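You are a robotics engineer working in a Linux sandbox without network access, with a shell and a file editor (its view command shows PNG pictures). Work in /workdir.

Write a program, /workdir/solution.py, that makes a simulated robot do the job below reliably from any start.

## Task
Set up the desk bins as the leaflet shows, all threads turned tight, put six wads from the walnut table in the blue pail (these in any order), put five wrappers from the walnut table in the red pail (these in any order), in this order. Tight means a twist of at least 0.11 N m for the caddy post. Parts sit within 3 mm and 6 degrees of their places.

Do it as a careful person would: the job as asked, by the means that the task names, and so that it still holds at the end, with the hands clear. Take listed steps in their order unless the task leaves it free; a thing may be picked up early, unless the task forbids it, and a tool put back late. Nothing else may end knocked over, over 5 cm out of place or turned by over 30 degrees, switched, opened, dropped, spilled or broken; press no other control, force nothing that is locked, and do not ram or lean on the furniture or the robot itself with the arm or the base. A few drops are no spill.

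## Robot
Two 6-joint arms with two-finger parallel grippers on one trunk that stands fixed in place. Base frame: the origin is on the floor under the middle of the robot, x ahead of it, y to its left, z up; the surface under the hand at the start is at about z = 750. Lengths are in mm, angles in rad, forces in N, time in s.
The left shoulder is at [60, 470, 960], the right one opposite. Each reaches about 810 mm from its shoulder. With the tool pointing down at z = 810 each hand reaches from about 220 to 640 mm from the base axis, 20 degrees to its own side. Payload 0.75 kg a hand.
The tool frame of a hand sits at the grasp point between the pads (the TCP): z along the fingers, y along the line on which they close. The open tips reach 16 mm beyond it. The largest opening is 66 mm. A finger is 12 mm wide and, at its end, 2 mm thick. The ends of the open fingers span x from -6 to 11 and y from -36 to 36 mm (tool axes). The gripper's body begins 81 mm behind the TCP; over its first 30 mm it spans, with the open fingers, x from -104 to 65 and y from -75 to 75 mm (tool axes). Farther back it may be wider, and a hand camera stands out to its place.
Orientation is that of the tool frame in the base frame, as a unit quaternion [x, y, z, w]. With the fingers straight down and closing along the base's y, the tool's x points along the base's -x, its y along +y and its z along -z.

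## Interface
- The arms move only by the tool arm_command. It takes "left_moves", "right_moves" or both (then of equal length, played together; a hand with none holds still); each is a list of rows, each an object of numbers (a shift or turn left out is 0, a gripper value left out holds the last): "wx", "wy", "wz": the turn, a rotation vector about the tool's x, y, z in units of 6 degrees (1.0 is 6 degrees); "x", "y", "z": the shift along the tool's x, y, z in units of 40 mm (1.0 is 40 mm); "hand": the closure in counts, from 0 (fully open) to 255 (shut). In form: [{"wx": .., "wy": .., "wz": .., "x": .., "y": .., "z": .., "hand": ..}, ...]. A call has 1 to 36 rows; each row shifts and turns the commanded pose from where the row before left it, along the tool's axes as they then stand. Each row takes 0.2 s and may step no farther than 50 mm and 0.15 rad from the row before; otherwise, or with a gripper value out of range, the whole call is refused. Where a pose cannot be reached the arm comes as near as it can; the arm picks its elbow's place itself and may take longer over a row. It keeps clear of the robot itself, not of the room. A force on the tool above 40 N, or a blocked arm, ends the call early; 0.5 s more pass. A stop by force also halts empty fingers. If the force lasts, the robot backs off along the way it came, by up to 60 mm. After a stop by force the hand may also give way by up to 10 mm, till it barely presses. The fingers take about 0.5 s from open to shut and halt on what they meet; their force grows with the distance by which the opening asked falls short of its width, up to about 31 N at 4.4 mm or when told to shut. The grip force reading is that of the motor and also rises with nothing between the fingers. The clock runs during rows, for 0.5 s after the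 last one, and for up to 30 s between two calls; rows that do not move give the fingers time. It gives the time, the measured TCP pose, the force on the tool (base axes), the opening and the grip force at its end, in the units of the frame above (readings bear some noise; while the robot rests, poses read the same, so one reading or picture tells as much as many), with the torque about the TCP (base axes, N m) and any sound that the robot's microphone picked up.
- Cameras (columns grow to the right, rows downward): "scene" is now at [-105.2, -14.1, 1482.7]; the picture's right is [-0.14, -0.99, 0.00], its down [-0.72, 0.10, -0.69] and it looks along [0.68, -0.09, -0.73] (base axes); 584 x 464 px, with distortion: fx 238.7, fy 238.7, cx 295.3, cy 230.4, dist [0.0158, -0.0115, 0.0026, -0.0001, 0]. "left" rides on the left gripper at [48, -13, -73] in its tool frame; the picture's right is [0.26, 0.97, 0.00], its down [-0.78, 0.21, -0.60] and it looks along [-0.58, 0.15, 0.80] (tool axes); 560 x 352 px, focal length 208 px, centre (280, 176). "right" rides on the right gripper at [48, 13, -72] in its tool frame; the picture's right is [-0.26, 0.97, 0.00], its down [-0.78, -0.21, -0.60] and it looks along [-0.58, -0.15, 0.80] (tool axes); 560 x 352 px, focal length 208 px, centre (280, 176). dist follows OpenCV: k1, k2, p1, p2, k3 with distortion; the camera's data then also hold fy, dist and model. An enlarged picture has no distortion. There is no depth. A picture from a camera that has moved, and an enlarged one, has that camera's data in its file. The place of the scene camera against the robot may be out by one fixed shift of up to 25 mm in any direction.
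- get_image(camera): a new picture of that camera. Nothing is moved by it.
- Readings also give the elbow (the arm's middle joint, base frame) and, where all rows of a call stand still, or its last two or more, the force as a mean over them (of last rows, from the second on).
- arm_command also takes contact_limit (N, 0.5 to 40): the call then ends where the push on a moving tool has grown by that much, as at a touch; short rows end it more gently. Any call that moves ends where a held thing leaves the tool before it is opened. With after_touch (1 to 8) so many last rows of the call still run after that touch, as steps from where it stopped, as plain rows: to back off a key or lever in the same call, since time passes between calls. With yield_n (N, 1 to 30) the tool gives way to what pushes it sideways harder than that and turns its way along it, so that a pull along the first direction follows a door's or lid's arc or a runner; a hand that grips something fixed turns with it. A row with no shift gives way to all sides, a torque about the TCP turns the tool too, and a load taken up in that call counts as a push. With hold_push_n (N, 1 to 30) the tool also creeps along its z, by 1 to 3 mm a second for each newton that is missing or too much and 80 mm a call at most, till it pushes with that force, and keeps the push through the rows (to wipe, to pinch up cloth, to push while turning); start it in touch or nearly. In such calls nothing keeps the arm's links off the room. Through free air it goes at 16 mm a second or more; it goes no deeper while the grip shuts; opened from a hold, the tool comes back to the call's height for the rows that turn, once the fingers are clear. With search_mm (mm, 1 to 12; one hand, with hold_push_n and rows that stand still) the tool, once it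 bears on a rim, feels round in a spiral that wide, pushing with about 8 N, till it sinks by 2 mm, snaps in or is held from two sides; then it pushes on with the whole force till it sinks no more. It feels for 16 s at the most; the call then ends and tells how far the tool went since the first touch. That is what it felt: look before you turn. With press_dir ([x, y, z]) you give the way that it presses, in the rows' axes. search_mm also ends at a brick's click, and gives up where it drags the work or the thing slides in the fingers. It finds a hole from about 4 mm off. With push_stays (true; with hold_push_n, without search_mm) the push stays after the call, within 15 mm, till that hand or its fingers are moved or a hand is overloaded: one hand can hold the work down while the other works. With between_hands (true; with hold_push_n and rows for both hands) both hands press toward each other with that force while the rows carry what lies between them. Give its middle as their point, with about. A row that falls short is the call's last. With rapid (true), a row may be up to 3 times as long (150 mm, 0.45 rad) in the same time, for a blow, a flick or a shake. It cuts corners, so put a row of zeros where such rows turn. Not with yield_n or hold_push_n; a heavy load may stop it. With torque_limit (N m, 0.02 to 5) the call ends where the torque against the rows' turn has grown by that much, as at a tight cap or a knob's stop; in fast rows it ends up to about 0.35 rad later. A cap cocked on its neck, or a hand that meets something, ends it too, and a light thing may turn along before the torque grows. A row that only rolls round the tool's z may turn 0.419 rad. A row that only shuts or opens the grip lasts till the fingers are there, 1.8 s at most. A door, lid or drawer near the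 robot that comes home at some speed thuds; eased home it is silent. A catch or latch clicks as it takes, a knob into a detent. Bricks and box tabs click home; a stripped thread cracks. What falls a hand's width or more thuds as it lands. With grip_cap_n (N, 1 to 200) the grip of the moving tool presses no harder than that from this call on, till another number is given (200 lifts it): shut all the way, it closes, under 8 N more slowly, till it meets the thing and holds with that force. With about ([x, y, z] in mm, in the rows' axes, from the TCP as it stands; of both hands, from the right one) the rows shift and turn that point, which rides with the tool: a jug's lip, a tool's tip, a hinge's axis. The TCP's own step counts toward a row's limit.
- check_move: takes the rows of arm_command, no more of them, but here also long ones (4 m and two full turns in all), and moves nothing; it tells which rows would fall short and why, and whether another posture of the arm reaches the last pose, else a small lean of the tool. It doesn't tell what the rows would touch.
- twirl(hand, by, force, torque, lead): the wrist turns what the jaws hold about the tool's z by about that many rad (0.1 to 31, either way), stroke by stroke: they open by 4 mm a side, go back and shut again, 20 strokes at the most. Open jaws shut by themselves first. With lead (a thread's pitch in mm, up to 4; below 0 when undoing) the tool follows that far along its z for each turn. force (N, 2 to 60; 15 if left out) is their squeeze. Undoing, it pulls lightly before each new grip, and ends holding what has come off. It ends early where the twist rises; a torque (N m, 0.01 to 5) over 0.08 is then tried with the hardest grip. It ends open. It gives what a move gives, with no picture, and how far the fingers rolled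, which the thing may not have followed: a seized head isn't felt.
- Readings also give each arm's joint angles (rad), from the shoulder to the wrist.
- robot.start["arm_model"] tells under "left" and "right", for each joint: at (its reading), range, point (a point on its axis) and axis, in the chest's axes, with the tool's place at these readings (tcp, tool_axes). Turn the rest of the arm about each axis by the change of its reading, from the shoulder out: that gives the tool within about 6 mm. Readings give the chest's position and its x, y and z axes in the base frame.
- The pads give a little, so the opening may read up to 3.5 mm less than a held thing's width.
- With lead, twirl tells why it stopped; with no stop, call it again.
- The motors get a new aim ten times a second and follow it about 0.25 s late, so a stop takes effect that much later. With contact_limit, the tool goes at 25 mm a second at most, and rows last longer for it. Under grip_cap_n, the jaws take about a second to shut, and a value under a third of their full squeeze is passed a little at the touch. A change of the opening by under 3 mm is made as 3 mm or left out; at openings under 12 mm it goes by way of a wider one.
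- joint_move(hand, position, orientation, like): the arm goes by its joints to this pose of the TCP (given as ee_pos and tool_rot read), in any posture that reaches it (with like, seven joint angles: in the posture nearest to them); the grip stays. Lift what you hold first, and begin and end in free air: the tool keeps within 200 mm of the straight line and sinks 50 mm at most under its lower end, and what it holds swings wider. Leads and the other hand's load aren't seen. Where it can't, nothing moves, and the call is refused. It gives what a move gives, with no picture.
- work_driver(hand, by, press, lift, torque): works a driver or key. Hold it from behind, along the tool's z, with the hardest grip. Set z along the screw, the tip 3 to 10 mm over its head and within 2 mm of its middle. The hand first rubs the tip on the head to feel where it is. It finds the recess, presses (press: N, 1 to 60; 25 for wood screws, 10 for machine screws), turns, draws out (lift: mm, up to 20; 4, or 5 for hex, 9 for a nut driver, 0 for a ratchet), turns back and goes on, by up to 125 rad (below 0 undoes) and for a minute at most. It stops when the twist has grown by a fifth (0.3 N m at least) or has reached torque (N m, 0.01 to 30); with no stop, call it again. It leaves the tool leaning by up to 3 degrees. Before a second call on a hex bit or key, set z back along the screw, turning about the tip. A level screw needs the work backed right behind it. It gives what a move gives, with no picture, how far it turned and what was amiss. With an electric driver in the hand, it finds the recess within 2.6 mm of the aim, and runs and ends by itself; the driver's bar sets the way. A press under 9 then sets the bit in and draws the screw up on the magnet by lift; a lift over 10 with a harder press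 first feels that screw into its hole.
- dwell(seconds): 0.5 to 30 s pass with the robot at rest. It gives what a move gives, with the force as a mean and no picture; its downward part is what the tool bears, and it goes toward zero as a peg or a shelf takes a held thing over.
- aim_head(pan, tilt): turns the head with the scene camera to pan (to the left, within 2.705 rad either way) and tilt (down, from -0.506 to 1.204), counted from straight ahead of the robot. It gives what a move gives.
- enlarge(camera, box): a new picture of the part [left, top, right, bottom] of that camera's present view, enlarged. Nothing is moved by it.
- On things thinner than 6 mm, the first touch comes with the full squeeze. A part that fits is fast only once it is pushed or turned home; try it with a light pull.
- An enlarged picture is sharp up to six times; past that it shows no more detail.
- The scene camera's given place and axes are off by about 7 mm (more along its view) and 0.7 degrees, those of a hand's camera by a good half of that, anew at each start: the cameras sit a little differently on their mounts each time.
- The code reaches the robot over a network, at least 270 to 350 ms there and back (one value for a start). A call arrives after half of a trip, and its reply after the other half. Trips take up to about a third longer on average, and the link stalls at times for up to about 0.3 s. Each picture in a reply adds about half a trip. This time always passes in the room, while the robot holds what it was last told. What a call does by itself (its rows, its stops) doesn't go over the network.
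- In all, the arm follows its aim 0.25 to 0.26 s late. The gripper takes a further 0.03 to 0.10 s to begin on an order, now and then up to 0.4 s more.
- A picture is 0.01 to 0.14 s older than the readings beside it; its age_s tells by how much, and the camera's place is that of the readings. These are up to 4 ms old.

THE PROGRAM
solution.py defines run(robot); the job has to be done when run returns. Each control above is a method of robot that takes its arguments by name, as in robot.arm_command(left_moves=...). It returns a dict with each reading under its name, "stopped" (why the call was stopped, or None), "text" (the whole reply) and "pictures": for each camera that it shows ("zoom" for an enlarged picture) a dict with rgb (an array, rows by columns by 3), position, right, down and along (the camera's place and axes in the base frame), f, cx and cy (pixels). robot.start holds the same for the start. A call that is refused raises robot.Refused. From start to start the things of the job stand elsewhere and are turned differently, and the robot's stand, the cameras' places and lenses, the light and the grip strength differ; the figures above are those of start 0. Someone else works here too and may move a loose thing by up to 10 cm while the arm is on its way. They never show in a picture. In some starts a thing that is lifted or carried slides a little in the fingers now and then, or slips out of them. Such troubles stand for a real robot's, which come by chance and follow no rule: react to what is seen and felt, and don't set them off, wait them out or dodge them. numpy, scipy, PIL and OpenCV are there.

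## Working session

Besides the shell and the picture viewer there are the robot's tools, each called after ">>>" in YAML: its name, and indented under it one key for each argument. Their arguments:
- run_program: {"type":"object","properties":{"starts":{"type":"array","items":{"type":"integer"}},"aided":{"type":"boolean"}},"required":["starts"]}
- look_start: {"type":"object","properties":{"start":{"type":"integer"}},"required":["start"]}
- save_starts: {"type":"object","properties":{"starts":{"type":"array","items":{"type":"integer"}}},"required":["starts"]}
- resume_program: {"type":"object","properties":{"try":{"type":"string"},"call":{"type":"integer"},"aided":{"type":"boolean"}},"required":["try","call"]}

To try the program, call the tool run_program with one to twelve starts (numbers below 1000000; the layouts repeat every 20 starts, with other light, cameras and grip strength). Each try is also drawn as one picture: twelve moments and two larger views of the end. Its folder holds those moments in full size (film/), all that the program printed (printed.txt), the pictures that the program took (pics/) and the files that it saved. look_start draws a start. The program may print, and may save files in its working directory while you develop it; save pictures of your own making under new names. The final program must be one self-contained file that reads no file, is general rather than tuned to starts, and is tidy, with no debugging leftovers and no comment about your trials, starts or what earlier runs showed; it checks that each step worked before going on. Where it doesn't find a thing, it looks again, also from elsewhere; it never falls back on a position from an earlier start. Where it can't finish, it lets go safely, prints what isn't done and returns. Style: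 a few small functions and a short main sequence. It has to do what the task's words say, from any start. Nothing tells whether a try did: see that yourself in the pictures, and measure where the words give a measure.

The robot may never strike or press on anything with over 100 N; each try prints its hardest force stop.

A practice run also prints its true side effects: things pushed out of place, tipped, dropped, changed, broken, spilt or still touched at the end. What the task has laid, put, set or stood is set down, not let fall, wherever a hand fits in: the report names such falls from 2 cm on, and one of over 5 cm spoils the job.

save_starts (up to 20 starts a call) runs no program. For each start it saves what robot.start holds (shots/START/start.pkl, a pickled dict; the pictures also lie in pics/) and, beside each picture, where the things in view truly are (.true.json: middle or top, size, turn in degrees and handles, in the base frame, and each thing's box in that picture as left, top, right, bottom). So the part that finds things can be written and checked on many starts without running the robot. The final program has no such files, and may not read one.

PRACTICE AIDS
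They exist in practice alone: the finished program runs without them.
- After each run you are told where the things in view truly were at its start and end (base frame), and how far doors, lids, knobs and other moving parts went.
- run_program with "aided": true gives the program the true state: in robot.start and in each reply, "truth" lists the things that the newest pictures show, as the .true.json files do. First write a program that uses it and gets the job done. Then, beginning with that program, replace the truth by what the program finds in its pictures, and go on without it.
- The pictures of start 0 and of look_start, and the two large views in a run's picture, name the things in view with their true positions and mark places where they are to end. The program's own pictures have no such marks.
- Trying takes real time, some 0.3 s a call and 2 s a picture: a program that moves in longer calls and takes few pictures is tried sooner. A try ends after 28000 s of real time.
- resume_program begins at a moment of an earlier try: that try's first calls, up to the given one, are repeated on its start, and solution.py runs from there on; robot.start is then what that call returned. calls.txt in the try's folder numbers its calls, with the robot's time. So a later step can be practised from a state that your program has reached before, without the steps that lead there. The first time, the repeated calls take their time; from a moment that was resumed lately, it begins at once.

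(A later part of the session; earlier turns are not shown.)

```bash
cd /workdir && cat src/10_geometry.py src/20_shapes.py src/30_vision.py
```

```text
"""Assembles the desk bins after their leaflet, then sorts the litter into them.

Lengths are in mm and angles in rad. Poses are 4x4 matrices in the base frame, with the table at
z = TABLE. The scene camera and both arms are first calibrated on the caddy, whose shape is known.
"""
import contextlib
import itertools
from dataclasses import dataclass, replace

import cv2
import numpy as np
from scipy.optimize import least_squares
from scipy.spatial.transform import Rotation

TABLE = 750.0
DEG = np.pi / 180
X, Y, Z = 0, 1, 2
inverse = np.linalg.inv


class Trouble(Exception):
    """A step has not worked."""


# ---------------------------------------------------------------- geometry

def unit(vectors):
    return vectors / (np.linalg.norm(vectors, axis=-1, keepdims=True) + 1e-12)


def wrap(angle):
    return (angle + np.pi) % (2 * np.pi) - np.pi


def slide(x=0.0, y=0.0, z=0.0):
    """A shift; arrays give a stack of poses."""
    shift = np.stack(np.broadcast_arrays(x, y, z), -1)
    pose = np.tile(np.eye(4), shift.shape[:-1] + (1, 1))
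    pose[..., :3, 3] = shift
    return pose


def spin(axis, angle):
    """A turn about X, Y or Z; an array gives a stack of poses."""
    i, j = (axis + 1) % 3, (axis + 2) % 3
    pose = np.tile(np.eye(4), np.shape(angle) + (1, 1))
    pose[..., i, i] = pose[..., j, j] = np.cos(angle)
    pose[..., j, i] = np.sin(angle)
    pose[..., i, j] = -np.sin(angle)
    return pose


def frame(origin, axes):
    pose = slide(*origin)
    pose[:3, :3] = Rotation.from_matrix(axes).as_matrix()
    return pose


def nudged(pose, change):
    """The pose shifted by change[:3] and turned about its origin by the rotation vector change[3:]."""
    return frame(pose[:3, 3] + change[:3], Rotation.from_rotvec(change[3:]).as_matrix() @ pose[:3, :3])


def change_between(start, end):
    turn = Rotation.from_matrix(end[..., :3, :3] @ np.swapaxes(start[..., :3, :3], -1, -2))
    return np.concatenate([end[..., :3, 3] - start[..., :3, 3], turn.as_rotvec()], -1)


def apply(pose, points):
    return np.asarray(points, float) @ np.swapaxes(pose[..., :3, :3], -1, -2) + (
        pose[:3, 3] if pose.ndim == 2 else pose[..., None, :3, 3])


def on_table(x, y, yaw=0.0, lift=0.0):
    return slide(x, y, TABLE + lift) @ spin(Z, yaw)


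def yaw_of(pose):
    return np.arctan2(pose[1, 0], pose[0, 0])


def tilt_of(pose):
    return np.arccos(np.clip(pose[2, 2], -1, 1))


def distance(a, b):
    return np.linalg.norm(a[..., :2, 3] - b[..., :2, 3], axis=-1)


def circle(radius, z, x=0.0, y=0.0, count=72):
    angle = np.linspace(0, 2 * np.pi, count, endpoint=False)
    return np.stack([x + radius * np.cos(angle), y + radius * np.sin(angle), np.full(count, z)], 1)


def lathe(*profile, x=0.0, y=0.0):
    return np.vstack([circle(radius, z, x, y) for radius, z in profile])


def block(*axes):
    """All points that take one value from each axis."""
    return np.array(list(itertools.product(*axes)), float)


# ---------------------------------------------------------------- the parts of the kit

@dataclass(eq=False)
class Piece:
    """A convex piece of one colour, given by its corners.

    A flat piece with a window shows within that window, where no later piece hides it.
    The colour 'lit' stands for a grey top that is lighter than the wall below its edge.
    """
    colour: str
    corners: np.ndarray
    window: np.ndarray = None
    hole: bool = False

    def above(self, level):
        return np.maximum(self.corners, [-np.inf, -np.inf, level])


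@dataclass(eq=False)
class Part:
    """Its frame lies in the middle of its foot, with z up and -y to its front.

    Tubes (x, y, middle radius, half thickness, bottom, top) are the room that a hand has to leave it.
    The lowest mm of it, up to sunk, may be hidden by what it stands in.
    """
    name: str
    pieces: list
    tubes: list
    radius: float
    height: float
    sunk: float = 0.0
    yaws: tuple = (0.0,)

    @property
    def colour(self):
        return self.pieces[0].colour

    @property
    def corners(self):
        return np.vstack([piece.corners for piece in self.pieces])

    @property
    def round(self):
        return all(x == y == 0 for x, y, *_ in self.tubes)


WELL_X, WELL_Y, WELL_TOP, SLOT_Y, SLOT_TOP, PLATE = 80.0, 14.0, 30.0, -62.5, 21.5, 8.0


def with_lit_top(corners):
    return [Piece('grey', corners), Piece('lit', corners[corners[:, 2] == corners[:, 2].max()], window=corners)]


def caddy_pieces():
    pieces = with_lit_top(np.vstack([lathe((14.8, 0), (14.8, PLATE), x=x, y=y) for x in (-135, 135) for y in (-58.8, 58.8)]))
    for x in (-WELL_X, WELL_X):
        pieces += with_lit_top(block((x - 40, x + 40), (SLOT_Y - 6.5, SLOT_Y + 6.5), (PLATE, SLOT_TOP)))
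    for colour, x in (('blue', -WELL_X), ('red', WELL_X)):
        pieces += with_lit_top(lathe((56.8, PLATE), (56.8, WELL_TOP), x=x, y=WELL_Y))
        pieces.append(Piece(colour, circle(30, PLATE + 0.4, x, WELL_Y), window=circle(51, WELL_TOP, x, WELL_Y)))
    return pieces


def caddy_tubes():
    tubes = [(x, y, 0, 42, 0, PLATE) for x in (-112, -56, 0, 56, 112) for y in (-36, 36)] + [(0, WELL_Y, 0, 5, 0, 30)]
    for x in (-WELL_X, WELL_X):
        tubes += [(x, WELL_Y, 54.5, 2.5, 0, 30)] + [(x + along, SLOT_Y, 0, 8, 0, 22) for along in (-33, -16, 0, 16, 33)]
    return tubes


def pail(colour):
    tubes = [(0, 0, 50.5, 2, 0, 45), (0, 0, 53.5, 2, 45, 85), (0, 0, 56.2, 1.8, 85, 120)]
    return Part(f'{colour} pail', [Piece(colour, lathe((46, 0), (49, 2.7), (58, 120)))], tubes, 58, 120)


def ring(colour):
    pieces = [Piece(colour, lathe((62.8, 0), (62.8, 10.3), (61, 15.5))),
              Piece(colour, circle(52.4, 15), window=circle(58, 0), hole=True)]
    return Part(f'{colour} ring', pieces, [(0, 0, 57.7, 5.3, 0, 16)], 63, 16)


def sign(colour):
    return Part(f'{colour} sign', [Piece(colour, block((-34.8, 34.8), (-2, 2), (0, 41.8)))],
                [(x, 0, 0, 4, 0, 42) for x in np.linspace(-31, 31, 7)], 35, 42, 22, tuple(np.arange(-180, 0, 10) * DEG))


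def scrap(name):
    """A piece of litter; its x is its long way."""
    length, width, height = (45, 36, 26) if name == 'wad' else (66, 40, 20)
    tubes = [(x * (length - width) / 2, 0, 0, width / 2, 0, height) for x in (-1, 1)]
    corners = block((-length / 2, length / 2), (-width / 2, width / 2), (0, height))
    return Part(name, [Piece('any', corners)], tubes, length / 2 + 3, height)


CADDY = Part('caddy', caddy_pieces(), caddy_tubes(), 165, 30, PLATE - 0.5)
POST = Part('post', [Piece('grey', lathe((11.2, 0), (11.2, 139))), Piece('grey', lathe((6, 139), (6, 151)))],
            [(0, 0, 0, 11.5, 0, 152)], 12, 152, 50)
KNOB = Part('knob', [Piece('orange', lathe((20, 18), (20, 27), (19, 29.3), (14, 32), (4, 34))),
                     Piece('orange', lathe((14, 0), (14, 18)))], [(0, 0, 0, 14, 0, 18), (0, 0, 0, 20, 18, 34)], 20, 34)
BLUE_PAIL, RED_PAIL = pail('blue'), pail('red')
YELLOW_RING, GREEN_RING = ring('yellow'), ring('green')
BLUE_SIGN, RED_SIGN = sign('blue'), sign('red')
RACK = Part('rack', [Piece('any', block((-52, 52), (-52, 58), (0, 20)))],
            [(x, y, 0, 30, 0, 20) for x in (-24, 24) for y in (-24, 28)], 75, 20)
RACK_FLOOR = 8.0
OWL = ((-5, 52, 13, 11, 1), (-13.3, 74.5, 9, 9.5, 1), (0.8, 74.5, 9, 9.5, 1),  # belly and eyes: degrees from the pail's front,
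       (-13, 75, 4, 4.5, 0.4), (0.2, 75, 4, 4.5, 0.4))  # height, half width, half height, paleness
SEATS = {POST: slide(0, WELL_Y, 16), KNOB: slide(0, WELL_Y, 156),
         BLUE_PAIL: slide(-WELL_X, WELL_Y, PLATE), RED_PAIL: slide(WELL_X, WELL_Y, PLATE),
         YELLOW_RING: slide(-WELL_X, WELL_Y, 116), GREEN_RING: slide(WELL_X, WELL_Y, 116),
         BLUE_SIGN: slide(-WELL_X, SLOT_Y, PLATE), RED_SIGN: slide(WELL_X, SLOT_Y, PLATE)}


def assembly(mounted):
    """The caddy and the parts on it as one shape."""
    pieces = [Piece(piece.colour, apply(SEATS[part], piece.corners)) for part in SEATS if part in mounted
               for piece in part.pieces if not piece.hole]
    return replace(CADDY, pieces=CADDY.pieces + pieces)


# ---------------------------------------------------------------- seeing

HUES = {'red': (-5, 14, 0.42), 'orange': (25, 11, 0.58), 'yellow': (54, 16, 0.35),
        'green': (130, 35, 0.25), 'blue': (217, 18, 0.45)}  # hue, its spread, least saturation
ON_TABLE = np.array([30, 30, 0.01, 1e-5, 1e-5, 0.3])  # how far a pose may differ from its guess
FREE = np.array([30, 30, 30, 0.3, 0.3, 0.3])


class View:
    """A picture and the pose of its camera; hidden marks the pixels that show the robot's fingers."""

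    def __init__(self, picture, pose):
        self.rgb = cv2.GaussianBlur(picture['rgb'].astype(np.float32), (0, 0), 0.9)
        self.hsv = cv2.cvtColor(self.rgb, cv2.COLOR_RGB2HSV)
        self.f, self.centre, self.pose = picture['f'], np.array([picture['cx'], picture['cy']]) - 0.5, pose
        self.hidden = np.zeros(self.rgb.shape[:2], np.uint8)
        self.masks = {}

    def project(self, points):
        local = (points - self.pose[:3, 3]) @ self.pose[:3, :3]
        return self.centre + self.f * local[..., :2] / np.maximum(local[..., 2:], 5)

    def at_height(self, pixels, z):
        ray = np.insert((np.asarray(pixels) - self.centre) / self.f, 2, 1, axis=-1) @ self.pose[:3, :3].T
        return self.pose[:3, 3] + ray * (z - self.pose[2, 3]) / np.minimum(ray[..., 2:], -0.05)

    def scale(self, points):
        """Pixels to the mm."""
        return self.f / np.maximum((points - self.pose[:3, 3]) @ self.pose[:3, 2], 5)

    def mask(self, colour):
        if colour not in self.masks:
            hue, saturation, value = cv2.split(self.hsv)
            if colour == 'any':
                mask = value >= 0
            elif colour in ('grey', 'lit'):
                mask = (saturation < 0.42) & (self.rgb[..., 0] - self.rgb[..., 2] < 0.08 * value + 1)
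            else:
                middle, spread, least = HUES[colour]
                mask = (abs((hue - middle + 180) % 360 - 180) < spread) & (saturation > least) & (value > 14)
            self.masks[colour] = (mask & (self.hidden == 0)).astype(np.uint8)
        return self.masks[colour]

    def cover(self, points, image=None, value=1):
        """Paints the convex hull of the points."""
        image = np.zeros_like(self.hidden) if image is None else image
        hull = cv2.convexHull(np.clip(self.project(points) * 16, -1e6, 1e6).round().astype(np.int32))
        return cv2.fillConvexPoly(image, hull, value, shift=4)

    def silhouette(self, part, pose, colour=None, above=0):
        image = np.zeros_like(self.hidden)
        for piece in (piece for piece in part.pieces if piece.colour != 'lit'):
            area = self.cover(apply(pose, piece.above(above)))
            if piece.window is not None:
                area &= self.cover(apply(pose, piece.window))
            image[area > 0] = not piece.hole and colour in (None, piece.colour)
        return image


def sample(image, pixels, outside=0):
    pixels = pixels.astype(np.float32)
    return cv2.remap(image, pixels[..., 0], pixels[..., 1], cv2.INTER_LINEAR, borderValue=outside)


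def depth_in(hull, pixels):
    """How far the pixels lie inside a convex polygon."""
    along = unit(np.roll(hull, -1, 0) - hull)
    inward = np.stack([-along[:, 1], along[:, 0]], 1)
    return (pixels @ inward.T - (hull * inward).sum(1)).min(1)


def hull_of(view, points):
    pixels = view.project(points)
    order = cv2.convexHull(pixels.astype(np.float32), returnPoints=False)[:, 0]
    return order, pixels[order]


def outline(view, part, pose):
    """For each piece: its colour, the points on its visible outline and their outward normals in the picture."""
    hulls = {piece: hull_of(view, apply(pose, piece.corners)) for piece in part.pieces}
    for index, (piece, (order, hull)) in enumerate(hulls.items()):
        steps = np.roll(hull, -1, 0) - hull
        ends = np.cumsum(np.linalg.norm(steps, axis=1))
        places = np.interp(np.linspace(0, ends[-1], int(np.clip(ends[-1] / 5, 24, 160)), endpoint=False),
                           np.r_[0, ends], np.arange(len(ends) + 1))
        side = places.astype(int)
        corners = piece.corners[order]
        points = corners[side] + (np.roll(corners, -1, 0) - corners)[side] * (places - side)[:, None]
        normals = unit(np.stack([steps[side, 1], -steps[side, 0]], 1))
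        pixels = view.project(apply(pose, points))
        seen = points[:, 2] >= part.sunk
        if piece.window is None:
            covers = [cover for other, (_, cover) in hulls.items() if other is not piece and other.window is None]
        else:
            seen &= depth_in(hull_of(view, apply(pose, piece.window))[1], pixels) > 2
            covers = [hull_of(view, apply(pose, other.above(points[0, 2])))[1] for other in part.pieces[index:]
                      if other.window is None and other.corners[:, 2].max() > points[0, 2] + 1]
        for cover in covers:
            seen &= depth_in(cover, pixels) < -1
        if seen.any():
            yield piece.colour, points[seen], normals[seen] * (-1 if piece.hole else 1)


def find_edges(view, colour, pixels, normals, reach):
    """Seeks the edge of a colour along each normal; gives where it is, whether it was found, and whether it is in view."""
    offsets = np.arange(-reach - 3, reach + 3.1, 0.5)
    line = pixels[:, None] + normals[:, None] * offsets[:, None]
    across = 1.5 * np.stack([-normals[:, 1], normals[:, 0]], 1)[:, None]
    rgb = sum(sample(view.rgb, line + k * across) for k in (-1, 0, 1)) / 3
    steps, inside = rgb[:, 5:-7] - rgb[:, 7:-5], sample(view.mask(colour).astype(np.float32), line)
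    slope = steps.mean(2) if colour == 'lit' else np.linalg.norm(steps, axis=2)
    apart = 1 if colour == 'lit' else 1 - 0.8 * inside[:, 12:]
    free = sample((view.hidden == 0).astype(np.float32), line) > 0.99
    free = free[:, :-12] & free[:, 12:] & free[:, 6:-6]
    offsets = offsets[6:-6]
    score = slope * inside[:, :-12] * apart * free * np.exp(-0.5 * (offsets / reach) ** 2)
    score = score[:, 1:-1] * (slope[:, 1:-1] >= np.maximum(slope[:, :-2], slope[:, 2:]))
    best, rows = score.argmax(1) + 1, np.arange(len(pixels))
    before, peak, after = (slope[rows, best + k] for k in (-1, 0, 1))
    offset = offsets[best] + 0.25 * (before - after) / np.minimum(before - 2 * peak + after, -1e-6)
    return pixels + normals * offset[:, None], score.max(1) > 0.5, free[:, len(offsets) // 2]


def fit(sights, guess, spread, reaches=(7, 4, 2, 1.2), edges=outline):
    """Draws the outline of a shape onto the edges in the pictures; sights are pairs of a view and the shape.

    Gives the pose and the share of the visible outline that lies on an edge.
    """
    pose, share = guess, 0.0
    if getattr(sights[0][1], 'round', False):
        spread = np.r_[spread[:5], 1e-5]
    for reach in reaches:
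        matches, in_view = [], 0
        for view, shape in sights:
            for colour, points, normals in edges(view, shape, pose):
                placed = apply(pose, points)
                span = float(np.clip(reach * np.median(view.scale(placed)), 2, 40))
                targets, found, free = find_edges(view, colour, view.project(placed), normals, span)
                matches.append((view, points[found], normals[found], targets[found], span))
                in_view += free.sum()
        for _ in range(4):
            normal, gradient, close = np.diag(spread ** -2.0), change_between(pose, guess) / spread ** 2, 0
            for view, points, normals, targets, span in matches:
                placed = apply(pose, points)
                pixels, scale = view.project(placed), view.scale(placed)
                miss = ((targets - pixels) * normals).sum(1)
                outward = -((pixels - view.centre) * normals).sum(1) / view.f
                pull = np.column_stack([normals, outward]) @ view.pose[:3, :3].T * scale[:, None]
                rows = np.hstack([pull, np.cross(placed - pose[:3, 3], pull)])
                weight = 0.3 / (1 + (miss / max(0.7, span / 4)) ** 2)
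                normal += rows.T @ (rows * weight[:, None])
                gradient += rows.T @ (weight * miss)
                close += (abs(miss) < np.maximum(1.2, 0.7 * scale)).sum()
            pose = nudged(pose, np.linalg.solve(normal, gradient))
            share = close / max(in_view, 30)
    return pose, share


def best_shift(view, part, pose, slack):
    """Slides the part's silhouette over the mask of its colour; gives the best score and the pose there."""
    middle = apply(pose, [0, 0, part.height / 2])
    margin = int(np.clip(5 * view.scale(middle), 2, 12))
    shape, whole = view.silhouette(part, pose, part.colour, part.sunk), view.silhouette(part, pose, part.colour)
    around = cv2.dilate(shape, np.ones((2 * margin + 1,) * 2, np.uint8))
    if shape.sum() < 20:
        return -1.0, pose
    x, y, width, height = cv2.boundingRect(around)
    around &= 1 - whole
    template = (shape / shape.sum() - 0.7 * around / max(around.sum(), 1))[y:y + height, x:x + width]
    pad = int(slack * view.scale(middle)) + 1
    mask = np.pad(view.mask(part.colour), pad)[y:y + height + 2 * pad, x:x + width + 2 * pad]
    scores = cv2.matchTemplate(mask.astype(np.float32), template.astype(np.float32), cv2.TM_CCORR)
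    _, score, _, peak = cv2.minMaxLoc(scores)
    moved = view.at_height(view.project(middle) + np.array(peak) - pad, middle[2])
    return score, slide(*(moved - middle)) @ pose


def blobs(view, mask, z, least_area):
    """The middles, at height z, of the mask's patches that are at least so large (mm^2)."""
    _, _, stats, middles = cv2.connectedComponentsWithStats(mask)
    points = view.at_height(middles[1:], z)
    return points[stats[1:, cv2.CC_STAT_AREA] > least_area * view.scale(points) ** 2]


def search(view, part, guesses, slack):
    """The best match of a part near any of the guessed poses, and its score."""
    score, pose = max((best_shift(view, part, guess, slack) for guess in guesses), key=lambda found: found[0], default=(-1, None))
    return (score, pose) if pose is None else best_shift(view, part, pose, 15)


def find_owl(view, pose):
    """The pose of a pail with the yaw that its owl shows; None where the owl does not face the camera."""
    facing = on_table(*pose[:2, 3], np.arctan2(*(view.pose - pose)[1::-1, 3]) + np.pi / 2, pose[2, 3] - TABLE)
    degrees, z = np.meshgrid(np.arange(-75, 75.1, 0.5), np.arange(36, 92.0))
    wall = (48.8 + 0.077 * z)[..., None] * np.stack([np.sin(degrees * DEG), -np.cos(degrees * DEG), 0 * z], -1)
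    rgb = sample(view.rgb, view.project(apply(facing, wall + z[..., None] * [0, 0, 1]))) + 1
    pattern = np.zeros(z.shape, np.float32)
    for middle, height, half_width, half_height, pale in OWL:
        pattern[np.hypot((degrees - middle) / half_width, (z - height) / half_height) < 1] = pale
    pattern = cv2.GaussianBlur(pattern, (0, 0), 1.5)[:, abs(degrees[0] + 5) < 18.1]
    scores = cv2.matchTemplate(rgb.min(2) / rgb.max(2), pattern, cv2.TM_CCOEFF_NORMED)[0]
    return facing @ spin(Z, (degrees[0, scores.argmax()] + 23) * DEG) if scores.max() > 0.6 else None


def stitch(tiles):
    """One picture from enlarged pictures that share a camera."""
    f = tiles[0]['f']
    corners = np.array([(np.array(corner) - [tile['cx'], tile['cy']]) * f / tile['f']
                        for tile in tiles for corner in ((0, 0), tile['rgb'].shape[1::-1])])
    cx, cy = -corners.min(0)
    rgb = np.zeros((*np.ptp(corners, axis=0).astype(int)[::-1], 3), np.uint8)
    for tile in tiles:
        k = f / tile['f']
        warp = np.array([[k, 0, cx - 0.5 - k * (tile['cx'] - 0.5)], [0, k, cy - 0.5 - k * (tile['cy'] - 0.5)]])
        cv2.warpAffine(tile['rgb'], warp, rgb.shape[1::-1], rgb, borderMode=cv2.BORDER_TRANSPARENT)
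    return dict(tiles[0], rgb=rgb, cx=cx, cy=cy)


def disc(diameter):
    return cv2.getStructuringElement(cv2.MORPH_ELLIPSE, (int(diameter) | 1,) * 2)


class TableMap:
    """A view redrawn as from straight above, at the height of the litter, without the parts that are known."""

    def __init__(self, view, xs, ys, known, whole_table=False):
        self.eye, self.cell = view.pose[:3, 3], 1.5 if whole_table else 0.5
        grid = np.meshgrid(np.arange(*xs, self.cell), np.arange(*ys, self.cell), [TABLE + 12], indexing='ij')
        self.points = np.stack(grid, -1)[:, :, 0]
        pixels = view.project(self.points)
        blur = 0.4 * self.cell * view.scale(self.points.mean((0, 1)))
        colour = np.log(8 + sample(cv2.GaussianBlur(view.rgb, (0, 0), blur) if blur > 0.8 else view.rgb, pixels))
        covered = view.hidden | (view.hsv[..., 2] < 0.5)
        for part, pose in known.items():
            covered |= view.silhouette(part, pose)
        self.open = 1 - cv2.dilate(sample(covered, pixels, 1), self.disc(13 if whole_table else 7))
        if whole_table:
            self.open &= self.between_edges(colour)
        self.light = colour.mean(2)
        grain = abs(self.light - cv2.GaussianBlur(self.light, (0, 0), 2.5))
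        self.rough = (cv2.GaussianBlur(grain, (0, 0), 2) > (0.04 if whole_table else 0.03)) & self.open
        self.yellow = sample(view.mask('yellow'), pixels)
        self.bare = self.open & (1 - cv2.morphologyEx(self.rough, cv2.MORPH_OPEN, self.disc(10)))

    def disc(self, diameter):
        return disc(diameter / self.cell)

    def between_edges(self, colour):
        """Marks the columns between the table's left and right edge."""
        ys = self.points[0, :, 1]
        steps = np.linalg.norm(np.roll(colour, 4, 1) - np.roll(colour, -4, 1), axis=2)
        edges = ys[np.ma.median(np.ma.array(steps, mask=self.open == 0), axis=0).filled(1) > 0.13]
        return (ys > max(edges[edges < -430], default=-np.inf)) & (ys < min(edges[edges > 430], default=np.inf))

    def leaflet(self):
        """Points on the largest patterned thing at the back of the table."""
        behind = (self.points[..., 0] > 640) & (abs(self.points[..., 1]) < 470)
        _, labels, stats, _ = cv2.connectedComponentsWithStats(self.rough & behind)
        cells = labels == 1 + np.argmax(np.r_[stats[1:, cv2.CC_STAT_AREA], 0])
        return self.points[cells & (cells.sum() > 2500)][:, :2]

    def litter(self):
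        """The kind and pose of each crumpled thing."""
        solid = cv2.morphologyEx(self.rough | self.yellow & self.open, cv2.MORPH_CLOSE, self.disc(8))
        count, labels = cv2.connectedComponents(cv2.morphologyEx(solid, cv2.MORPH_OPEN, self.disc(19)))
        for label in range(1, count):
            patch = labels == label
            around = self.light[(cv2.dilate(patch.astype(np.uint8), self.disc(22)) > patch) & (self.open > 0)]
            for cells in self.split(np.argwhere(patch)):
                points, yellow, light = (layer[tuple(cells.T)] for layer in (self.points, self.yellow, self.light))
                middle = points.mean(0)
                smear = 5 * (middle - self.eye)[:2] / (middle - self.eye)[2]
                sizes, axes = np.linalg.eigh(np.cov(points[:, :2].T) - np.outer(smear, smear))
                pale = len(around) and np.percentile(light, 85) > np.median(around) + 0.05
                if len(cells) * self.cell ** 2 > 600 and sizes[1] < 28 ** 2 and (pale or yellow.mean() > 0.22):
                    yield 'wrapper' if yellow.mean() > 0.22 else 'wad', on_table(*middle[:2], np.arctan2(axes[1, 1], axes[0, 1]))

    def split(self, cells):
        """Parts a patch that is as large as two or three things."""
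        count = int(len(cells) * self.cell ** 2 / 2400 + 0.4)
        if not 2 <= count <= 4:
            return [cells]
        labels = cv2.kmeans(cells.astype(np.float32), count, None, (cv2.TERM_CRITERIA_MAX_ITER, 20, 0), 3, cv2.KMEANS_PP_CENTERS)[1]
        return [cells[labels[:, 0] == k] for k in range(count)]

    def bare_spots(self, radius):
        """Places with nothing but table for that far round."""
        room = cv2.distanceTransform(np.pad(self.bare.astype(np.uint8), 1), cv2.DIST_L2, 5)[1:-1, 1:-1] * self.cell
        return self.points[::14, ::14][room[::14, ::14] > radius][:, :2]
```

View /tmp/m.png

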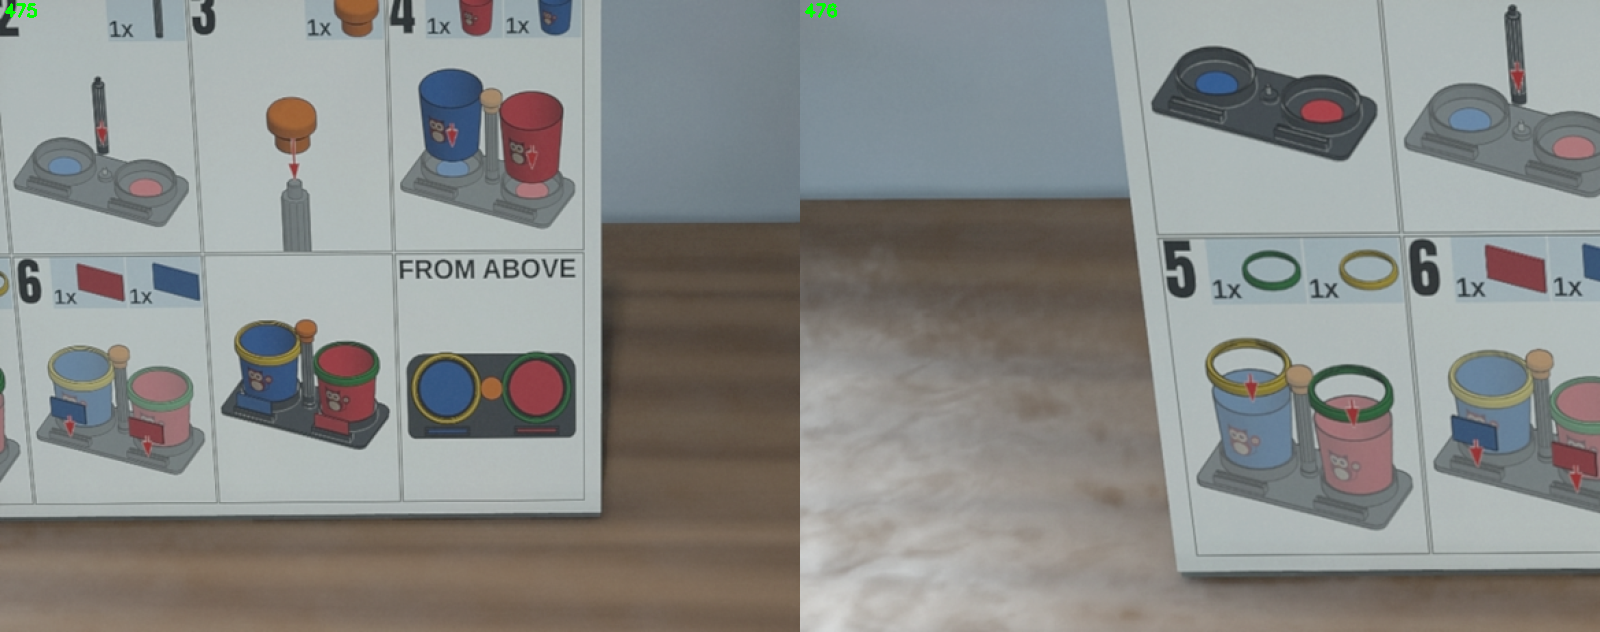

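```bash
cd /workdir && cat src/40_arm.py src/50_bench.py
```

```text
# ---------------------------------------------------------------- the arms

UPPER_ARM, FOREARM, HAND = 305.9, 300.0, 199.7
JOINT_AXES = (Z, Y, Y, Z, Y, Z)
LOWEST = np.array([-2.2, -1.2, 0.36, -2.4, 0.25, -2.92])
HIGHEST = np.array([2.2, 1.39, 2.6, 2.4, 2.10, 2.92])
DOWN = spin(Y, np.pi)
STICTION = np.array([0.16, 0.7, 0.4, 0.16, 0.22, 0.18]) * DEG  # how far each joint trails its command
STIFFNESS = np.array([61, 252, 240, 47, 135, 30]) * 1000  # N mm/rad
SWAY = np.outer([-2.2, 2, -1.8, 1.6, -1.4, 1.2, -1, 0.8, -0.6, 0.4, 0], STICTION * [1, 1, -1, 1, 1, 1])
ERROR_SPREAD = np.r_[np.array([0.7, 0.7, 0.9, 2.5, 2.5, 3.5]) * DEG,  # offsets of the joints
                     12, 12, 10, 0.5 * DEG, 0.5 * DEG,  # place of the shoulder
                     0.4, 0.4, 0.8, 0.2 * DEG, 0.2 * DEG, 0.2 * DEG]  # place of the camera
FINGER = np.array([(16, -3.5, 8, 0, 2), (-20, -14, 16, 3, 18), (-47, -26, 26, 5, 28), (-80, -26, 26, 5, 28)])  # z, xs, ys
HAND_BOXES = (((-20, 35), (-75, 75), (-115, -79)), ((35, 65), (-38, 38), (-105, -72)),
              ((-104, -20), (-38, 38), (-160, -105)), ((-38, 38), (-38, 38), (-200, -115)))


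def joint_frames(angles):
    """The frames of the six joints and of the tool, seen from the shoulder."""
    frames, pose = [], np.eye(4)
    for k, (axis, length) in enumerate(zip(JOINT_AXES, (0, UPPER_ARM, FOREARM, 0, 0, HAND))):
        frames.append(pose @ spin(axis, angles[..., k]))
        pose = frames[-1] @ slide(z=length)
    return frames + [pose]


def joint_angles(tool, least_bend=0.0):
    """The angles that give the tool this pose, seen from the shoulder; a stretched arm where it is too far."""
    x, y, z = np.moveaxis(tool[..., :3, 3] - HAND * tool[..., :3, 2], -1, 0)
    bend = np.arccos(np.clip((x * x + y * y + z * z - UPPER_ARM ** 2 - FOREARM ** 2) / (2 * UPPER_ARM * FOREARM), -1, 1))
    swing, bend = np.arctan2(y, x), np.maximum(bend, least_bend)
    lift = np.arctan2(np.hypot(x, y), z) - np.arctan2(FOREARM * np.sin(bend), UPPER_ARM + FOREARM * np.cos(bend))
    wrist = spin(Y, -lift - bend) @ spin(Z, -swing) @ tool
    return np.stack([swing, lift, bend, np.arctan2(wrist[..., 1, 2], wrist[..., 0, 2]),
                     np.arccos(np.clip(wrist[..., 2, 2], -1, 1)), np.arctan2(wrist[..., 2, 1], -wrist[..., 2, 0])], -1)


def droop(angles):
    """How far the arm's weight pulls each joint from its command."""
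    outreach = np.linalg.norm(joint_frames(angles)[-1][..., :2, 3], axis=-1)
    return (np.array([0, 0.1, 0.35, 0, 0, 0]) + np.multiply.outer(outreach, [0, 0.0019, 0, 0, 0, 0])) * DEG


def leeway(angles):
    """How far the joints are from the nearest end of their ranges."""
    return np.minimum(angles - LOWEST, HIGHEST - angles).min(-1)


def paced(aims, speed):
    """Joint angles along a path through the aims, for each row of at most so many mm."""
    aims = np.vstack([np.linspace(a, b, 2 + int(abs(b - a).max() / 0.02))[:-1] for a, b in zip(aims, aims[1:])] + [aims[-1]])
    poses = joint_frames(aims)[-1]
    steps = change_between(poses[:-1], poses[1:])
    spent = np.cumsum(np.maximum(np.linalg.norm(steps[:, :3], axis=1) / speed, np.linalg.norm(steps[:, 3:], axis=1) / 0.14))
    marks = np.linspace(0, spent[-1], 2 + int(spent[-1]))[1:]
    return np.stack([np.interp(marks, np.r_[0, spent], column) for column in aims.T], 1)


def finger_points(opening, side, depths=(16, 9, 2, -6, -14, -23, -34, -47, -63, -80)):
    sections = np.stack([np.interp(np.negative(depths), -FINGER[:, 0], column) for column in FINGER.T], 1)
    points = np.vstack([block((left, (left + right) / 2, right), (inner, outer), (z,)) for z, left, right, inner, outer in sections])
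    return (points + [0, opening / 2, 0]) * [1, side, 1]


def finger_edges(view, opening, pose):
    """The outline of the fingertips in the hand's camera; pose is that of the tool, taken about the camera."""
    lines = (((13.9, 13.7, -11), (8.85, 2.8, 14.2), 12), ((6.6, 0, 16), (-2, 0, 16), 6), ((-1.8, 0.07, 14.2), (-13.9, 3.4, -20), 12))
    for (start, end, count), side in itertools.product(lines, (1, -1)):
        points = (np.linspace(start, end, count) + [0, opening / 2, 0]) * [1, side, 1] - view.pose[:3, 3]
        along = unit(np.gradient(view.project(apply(pose, points)), axis=0))
        yield 'any', points, along @ [[0, 1], [-1, 0]]


def camera_pose(picture):
    return frame(picture['position'], np.stack([picture['right'], picture['down'], picture['along']], 1))


def zoom(robot, camera, wide, pixels, margin=8):
    """An enlarged picture that holds these pixels of the camera's wide view."""
    size = np.array(wide.rgb.shape[1::-1], float)
    pixels = np.clip(pixels + 0.5, 0, size)
    extent = size * np.clip(((np.ptp(pixels, axis=0) + 2 * margin) / size).max(), 0.07, 1)
    corner = np.clip((pixels.min(0) + pixels.max(0) - extent) / 2, 0, size - extent)
    return robot.enlarge(camera=camera, box=[*map(float, corner), *map(float, corner + extent)])['pictures']['zoom']


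class Arm:
    """Moves an arm to true poses, making up for its calibrated errors and for the friction in its joints."""

    def __init__(self, robot, side):
        self.robot, self.side, self.sign = robot, side, 1 if side == 'left' else -1
        self.shoulder = slide(60, 470 * self.sign, 960)
        self.given_mount = frame((48.1, -12.7 * self.sign, -72.7), np.transpose(
            [[0.256 * self.sign, 0.9666, 0], [-0.7755, 0.2054 * self.sign, -0.597], [-0.5772, 0.1528 * self.sign, 0.8022]]))
        self.mount = self.given_mount
        self.wide = View(robot.start['pictures'][side], self.mount)
        self.error, self.sightings = np.zeros(len(ERROR_SPREAD)), []
        self.home = joint_angles(slide(220, 50 * self.sign, 120) @ DOWN)
        self.load, self.load_pose = None, None  # the part in the hand and its pose in the tool's frame
        self.read(robot.start)
        self.aim, self.trim = self.angles - droop(self.angles), np.zeros(6)  # the command, and what it needs beyond the droop

    def read(self, reply):
        tool = frame(reply[f'{self.side}_ee_pos'], Rotation.from_quat(reply[f'{self.side}_tool_rot']).as_matrix())
        self.angles = joint_angles(inverse(self.shoulder) @ tool)
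        self.opening, self.force = reply[f'{self.side}_grip_width'], np.array(reply[f'{self.side}_contact_force'])
        self.twist = reply[f'{self.side}_wrist_torque'][Z]
        return reply

    def true_frames(self, angles, error=None):
        error = self.error if error is None else error
        base = nudged(self.shoulder, np.r_[error[6:11], 0])
        return [base @ pose for pose in joint_frames(angles + error[:6])]

    def angles_for(self, pose, least_bend=0.0):
        base = nudged(self.shoulder, np.r_[self.error[6:11], 0])
        return joint_angles(inverse(base) @ pose, least_bend) - self.error[:6]

    def bearing(self, pose):
        return np.arctan2(pose[..., 1, 3] - self.shoulder[1, 3], pose[..., 0, 3] - self.shoulder[0, 3])

    @property
    def pose(self):
        return self.true_frames(self.angles)[-1]

    def command(self, rows, **options):
        return self.read(self.robot.arm_command(**{f'{self.side}_moves': rows}, **options))

    def send(self, aims, **options):
        """Runs the command through these joint angles, one to a row; gives why it was stopped, or None."""
        poses = joint_frames(np.vstack([self.aim, aims]))[-1]
        steps = change_between(np.eye(4), inverse(poses[:-1]) @ poses[1:]) / np.repeat([40, 6 * DEG], 3)
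        rows = [dict(zip(('x', 'y', 'z', 'wx', 'wy', 'wz'), map(float, step))) for step in steps]
        for first in range(0, len(rows), 36):
            reply = self.command(rows[first:first + 36], **options)
            if reply['stopped'] or 'out of reach' in reply['text']:
                self.aim = self.angles - droop(self.angles) + self.trim
                return reply['stopped'] or 'out of reach'
        self.aim = aims[-1]
        return None

    def give(self, push):
        """How far the joints give when the tool pushes straight down with this force."""
        *joints, tool = self.true_frames(self.angles)
        levers = [np.cross(joint[:3, axis], tool[:3, 3] - joint[:3, 3])[Z] for joint, axis in zip(joints, JOINT_AXES)]
        return -push * np.array(levers) / STIFFNESS

    def follow(self, path, speed=40, push=0.0, **options):
        """Moves through a list of joint angles at so many mm a row; the command leads each joint by its friction."""
        path = np.vstack([self.angles, path])
        lead = self.trim - droop(path[1:]) + STICTION * np.tanh(np.diff(path, axis=0) / (0.1 * DEG)) + self.give(push)
        aims = np.vstack([self.aim, np.stack([path[:-1] + lead, path[1:] + lead], 1).reshape(-1, 6)])
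        return self.send(paced(aims, speed), **options)

    def line(self, start, end):
        """The joint angles along the straight line between two poses, or as near to it as the arm reaches."""
        change = change_between(start, end)
        count = 2 + int(max(np.linalg.norm(change[:3]) / 20, np.linalg.norm(change[3:]) / 0.15))
        return self.angles_for(np.array([nudged(start, change * share) for share in np.linspace(0, 1, count)]), LOWEST[2] - 0.06)

    def go(self, pose, speed=15, **options):
        return self.follow(self.line(self.pose, pose)[1:], speed, **options)

    def settle(self, pose, tolerance=0.9, tries=3):
        """Corrects the command until the tool has come to this pose; a fading sway frees the joints from their friction."""
        goal = self.angles_for(pose, LOWEST[2] - 0.06)
        for _ in range(tries):
            off = change_between(self.pose, pose)
            if max(*abs(off[:3] / [1, 1, 2]), 100 * np.linalg.norm(off[3:])) < tolerance or self.send(goal - droop(goal) + self.trim + SWAY):
                break
            self.trim = self.trim + 0.7 * (goal - self.angles)

    def press(self, force, rows, **options):
        """Runs the rows while the tool pushes straight down."""
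        reply = self.command(rows, hold_push_n=force, press_dir=(-self.pose[2, :3]).tolist(), **options)
        self.aim = self.angles - droop(self.angles) + self.trim
        return reply

    def roll(self, angle, step, **options):
        """Turns the last joint alone to this angle, by so much a row."""
        aims = np.linspace(self.aim, np.r_[self.aim[:5], angle], 2 + int(abs(angle - self.aim[5]) / step))
        return self.send(np.vstack([aims[1:], aims[-1]]), **options)

    def relax(self):
        """Takes the command back to where the tool is, so that it presses on nothing."""
        self.send(paced(np.array([self.aim, self.angles - droop(self.angles) + self.trim]), 20))

    def grip(self, opening, **options):
        """Opens the fingers that far; 0 shuts them on what lies between."""
        if opening == 0 or abs(opening - self.opening) > 2:
            self.command([{'hand': float(np.interp(opening, (0, 19, 35, 50, 66), (255, 180, 120, 60, 0)))}], **options)
        return self.opening

    def rest_at(self, angles):
        """Ends a move with a joint move, after which the commanded pose is known again."""
        tool = self.shoulder @ joint_frames(angles)[-1]
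        with contextlib.suppress(self.robot.Refused):
            self.read(self.robot.joint_move(hand=self.side, position=tool[:3, 3].tolist(),
                                            orientation=Rotation.from_matrix(tool[:3, :3]).as_quat().tolist()))
            self.aim, self.trim = angles, np.zeros(6)

    def hide(self, view, whole_hand=False):
        """Marks where the fingers, or all of the hand, stand in a view."""
        for side in (1, -1):
            fingers = finger_points(self.opening - 1.6, side, (16, -20, -48)) * [1.1, 1.04, 1.03]
            view.cover(apply(self.pose, fingers), view.hidden)
        for box in HAND_BOXES if whole_hand else ():
            view.cover(apply(self.pose, block(*box)), view.hidden)
        return view

    def look(self, points):
        """An enlarged view of these points from the hand's camera."""
        picture = zoom(self.robot, self.side, self.wide, self.wide.project(apply(inverse(self.pose), points)))
        self.angles = joint_angles(inverse(self.shoulder) @ camera_pose(picture) @ inverse(self.given_mount))
        return self.hide(View(picture, self.pose @ nudged(self.mount, self.error[11:])))

    def find_fingers(self):
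        """Finds where the camera sits on the hand, from its pictures of the fingertips."""
        sights = []
        for opening in (36, 50, 66):
            self.grip(opening)
            picture = zoom(self.robot, self.side, self.wide, self.wide.project(block((-15, 20), (-46, 46), (-5, 16))))
            sights.append((View(picture, self.given_mount), self.opening))
        self.mount = fit_mount(sights, self.given_mount)

    def calibrate(self):
        """Fits the arm's errors to all sightings: joint angles, a landmark's pose in the camera and its true pose."""
        angles, seen, true = map(np.array, zip(*self.sightings))

        def misses(scaled):
            error = scaled * ERROR_SPREAD
            off = change_between(true, self.true_frames(angles, error)[-1] @ nudged(self.mount, error[11:]) @ seen)
            return np.r_[(off / [0.6, 0.6, 0.8, 0.3 * DEG, 0.3 * DEG, 0.15 * DEG]).ravel(), scaled]

        self.error = least_squares(misses, self.error / ERROR_SPREAD, loss='soft_l1', f_scale=1.5).x * ERROR_SPREAD


def fit_mount(sights, mount):
    guess = slide(*mount[:3, 3])
    shifts = block(*[np.arange(-11, 11.1)] * 3)
    scores = 0
    for view, opening in sights:
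        for _, points, normals in finger_edges(view, opening, guess):
            pixels = view.project(apply(guess, points[::2]) + shifts[:, None])
            step = sample(view.rgb, pixels + 4 * normals[::2]) - sample(view.rgb, pixels - 4 * normals[::2])
            scores = scores + np.minimum(np.linalg.norm(step, axis=2), 25).sum(1)
    found, share = fit(sights, slide(*shifts[scores.argmax()]) @ guess, np.repeat([3, 0.15 * DEG], 3), (1.5, 1, 0.6), finger_edges)
    return guess @ inverse(found) @ mount


# ---------------------------------------------------------------- what is where on the table

LOOSE = (BLUE_PAIL, RED_PAIL, YELLOW_RING, GREEN_RING, KNOB, RED_SIGN, BLUE_SIGN, POST)
TABLE_X, TABLE_Y = (205, 880), (-760, 760)


class Bench:
    """The robot, and the poses of all things as they were last seen."""

    def __init__(self, robot):
        self.robot = robot
        self.left, self.right = self.arms = Arm(robot, 'left'), Arm(robot, 'right')
        self.poses, self.mounted = {}, set()
        self.wide = self.map = None
        self.failures, self.chance = 0, np.random.default_rng(0)  # after a failure, other grips get their chance
        self.leaflet = np.array([[TABLE_X[1], -100], [TABLE_X[1], 100], [TABLE_X[1] + 50, 0]])

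    def aim_head(self):
        self.robot.aim_head(pan=0, tilt=0.85)
        picture = self.robot.get_image(camera='scene')['pictures']['scene']
        self.wide = View(picture, camera_pose(picture))

    def look(self, points, margin=4):
        """An enlarged view of these points from the scene camera."""
        return View(zoom(self.robot, 'scene', self.wide, self.wide.project(points), margin), self.wide.pose)

    def overview(self):
        pixels = self.wide.project(block(TABLE_X, TABLE_Y, (TABLE, TABLE + 20)))
        (left, top), (right, bottom) = np.clip([pixels.min(0), pixels.max(0)], 0, self.wide.rgb.shape[1::-1])
        cuts = np.linspace(left, right, 4)
        tiles = [zoom(self.robot, 'scene', self.wide, np.array([[a, top - 6], [b, bottom]]), 3) for a, b in zip(cuts, cuts[1:])]
        return View(stitch(tiles), self.wide.pose)

    def place_caddy(self, pose):
        self.poses[CADDY] = on_table(*pose[:2, 3], yaw_of(pose))
        self.poses.update({part: self.poses[CADDY] @ SEATS[part] for part in self.mounted})

    def shape(self, part):
        """The part as it shows now."""
        if part is CADDY:
            return assembly(self.mounted)
        return replace(part, sunk=max(WELL_TOP - SEATS[part][2, 3], 0)) if part in self.mounted else part

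    def find_caddy(self, view, spread=ON_TABLE):
        """The caddy's pose: near where it was, or else where its blue and its red side show."""
        shape = self.shape(CADDY)
        sides = (blobs(view, view.mask(part.colour), TABLE + (75 if part in self.mounted else PLATE), 900) for part in (BLUE_PAIL, RED_PAIL))
        guesses = [on_table(*(blue + red)[:2] / 2, np.arctan2(*(red - blue)[1::-1])) @ slide(y=-WELL_Y)
                   for blue, red in itertools.product(*sides) if abs(np.linalg.norm((red - blue)[:2]) - 2 * WELL_X) < 25]
        for guess in (self.poses.get(CADDY), search(view, shape, guesses, 20)[1]):
            if guess is not None:
                pose, share = fit([(self.look(apply(guess, shape.corners)), shape)], guess, spread, (10, 7, 4, 2, 1.2, 1.2))
                if share > 0.6:
                    return pose
        raise Trouble('the caddy is not to be seen')

    def find(self, part, view):
        """Seeks a loose part on the whole table; the colour of parts that were found before is passed over."""
        lift = RACK_FLOOR if part.sunk else 0
        seeds = blobs(view, view.mask(part.colour), TABLE + lift + (part.height + part.sunk) / 2, 250)
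        if part is POST and BLUE_SIGN in self.poses:
            seeds = np.vstack([seeds, apply(self.poses[BLUE_SIGN], [0, 35, 0])])
        seeds = [seed for seed in seeds if TABLE_X[0] < seed[0] < TABLE_X[1] and TABLE_Y[0] < seed[1] < TABLE_Y[1]]
        score, pose = search(view, part, [on_table(*seed[:2], yaw, lift) for seed in seeds for yaw in part.yaws], part.radius + 20)
        if score < 0.3:
            return None
        pose, share = fit([(view, part)], pose, ON_TABLE)
        return pose if share > 0.45 else None

    def survey(self):
        """Looks at the whole table and finds the loose parts and the litter anew."""
        view = self.overview()
        self.poses = {part: pose for part, pose in self.poses.items() if part in (CADDY, RACK)}
        self.place_caddy(self.find_caddy(view))
        for part in (*self.poses, *(part for part in LOOSE if part not in self.mounted)):
            pose = self.poses[part] if part in self.poses else self.find(part, view)
            if pose is not None:
                self.poses[part] = pose
                if part is not RACK:
                    area = cv2.dilate(view.silhouette(part, pose, above=part.sunk), disc(5))
                    for colour in {piece.colour for piece in part.pieces}:
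                        view.mask(colour)[area > 0] = 0
        for part, offset in ((BLUE_SIGN, 0), (RED_SIGN, 35)):
            if part in self.poses and part not in self.mounted:
                self.poses[RACK] = self.poses[part] @ slide(0, offset, -RACK_FLOOR)
        if BLUE_SIGN not in self.poses and RED_SIGN in self.poses and RED_SIGN not in self.mounted:
            self.poses[BLUE_SIGN] = self.poses[RACK] @ slide(z=RACK_FLOOR)  # hidden behind the red one
        self.map = TableMap(view, TABLE_X, TABLE_Y, self.poses, whole_table=True)
        self.leaflet = cv2.convexHull(np.vstack([self.leaflet, self.map.leaflet()]).astype(np.float32))[:, 0]
        for name, pose in self.map.litter():
            if depth_in(self.leaflet, pose[None, :2, 3])[0] < -8 and pose[0, 3] < TABLE_X[1] - 60:
                self.poses[scrap(name)] = pose

    def room(self, changes=()):
        """The room as it is, or with some things elsewhere or, for None, gone."""
        return Room({part: pose for part, pose in {**self.poses, **dict(changes)}.items() if pose is not None}, self.leaflet)

    def arm_for(self, part):
        return self.left if part in (KNOB, BLUE_PAIL, YELLOW_RING) or part.name == 'wad' else self.right

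    def litter(self, *names):
        return [part for part in self.poses if part.name in names]
```

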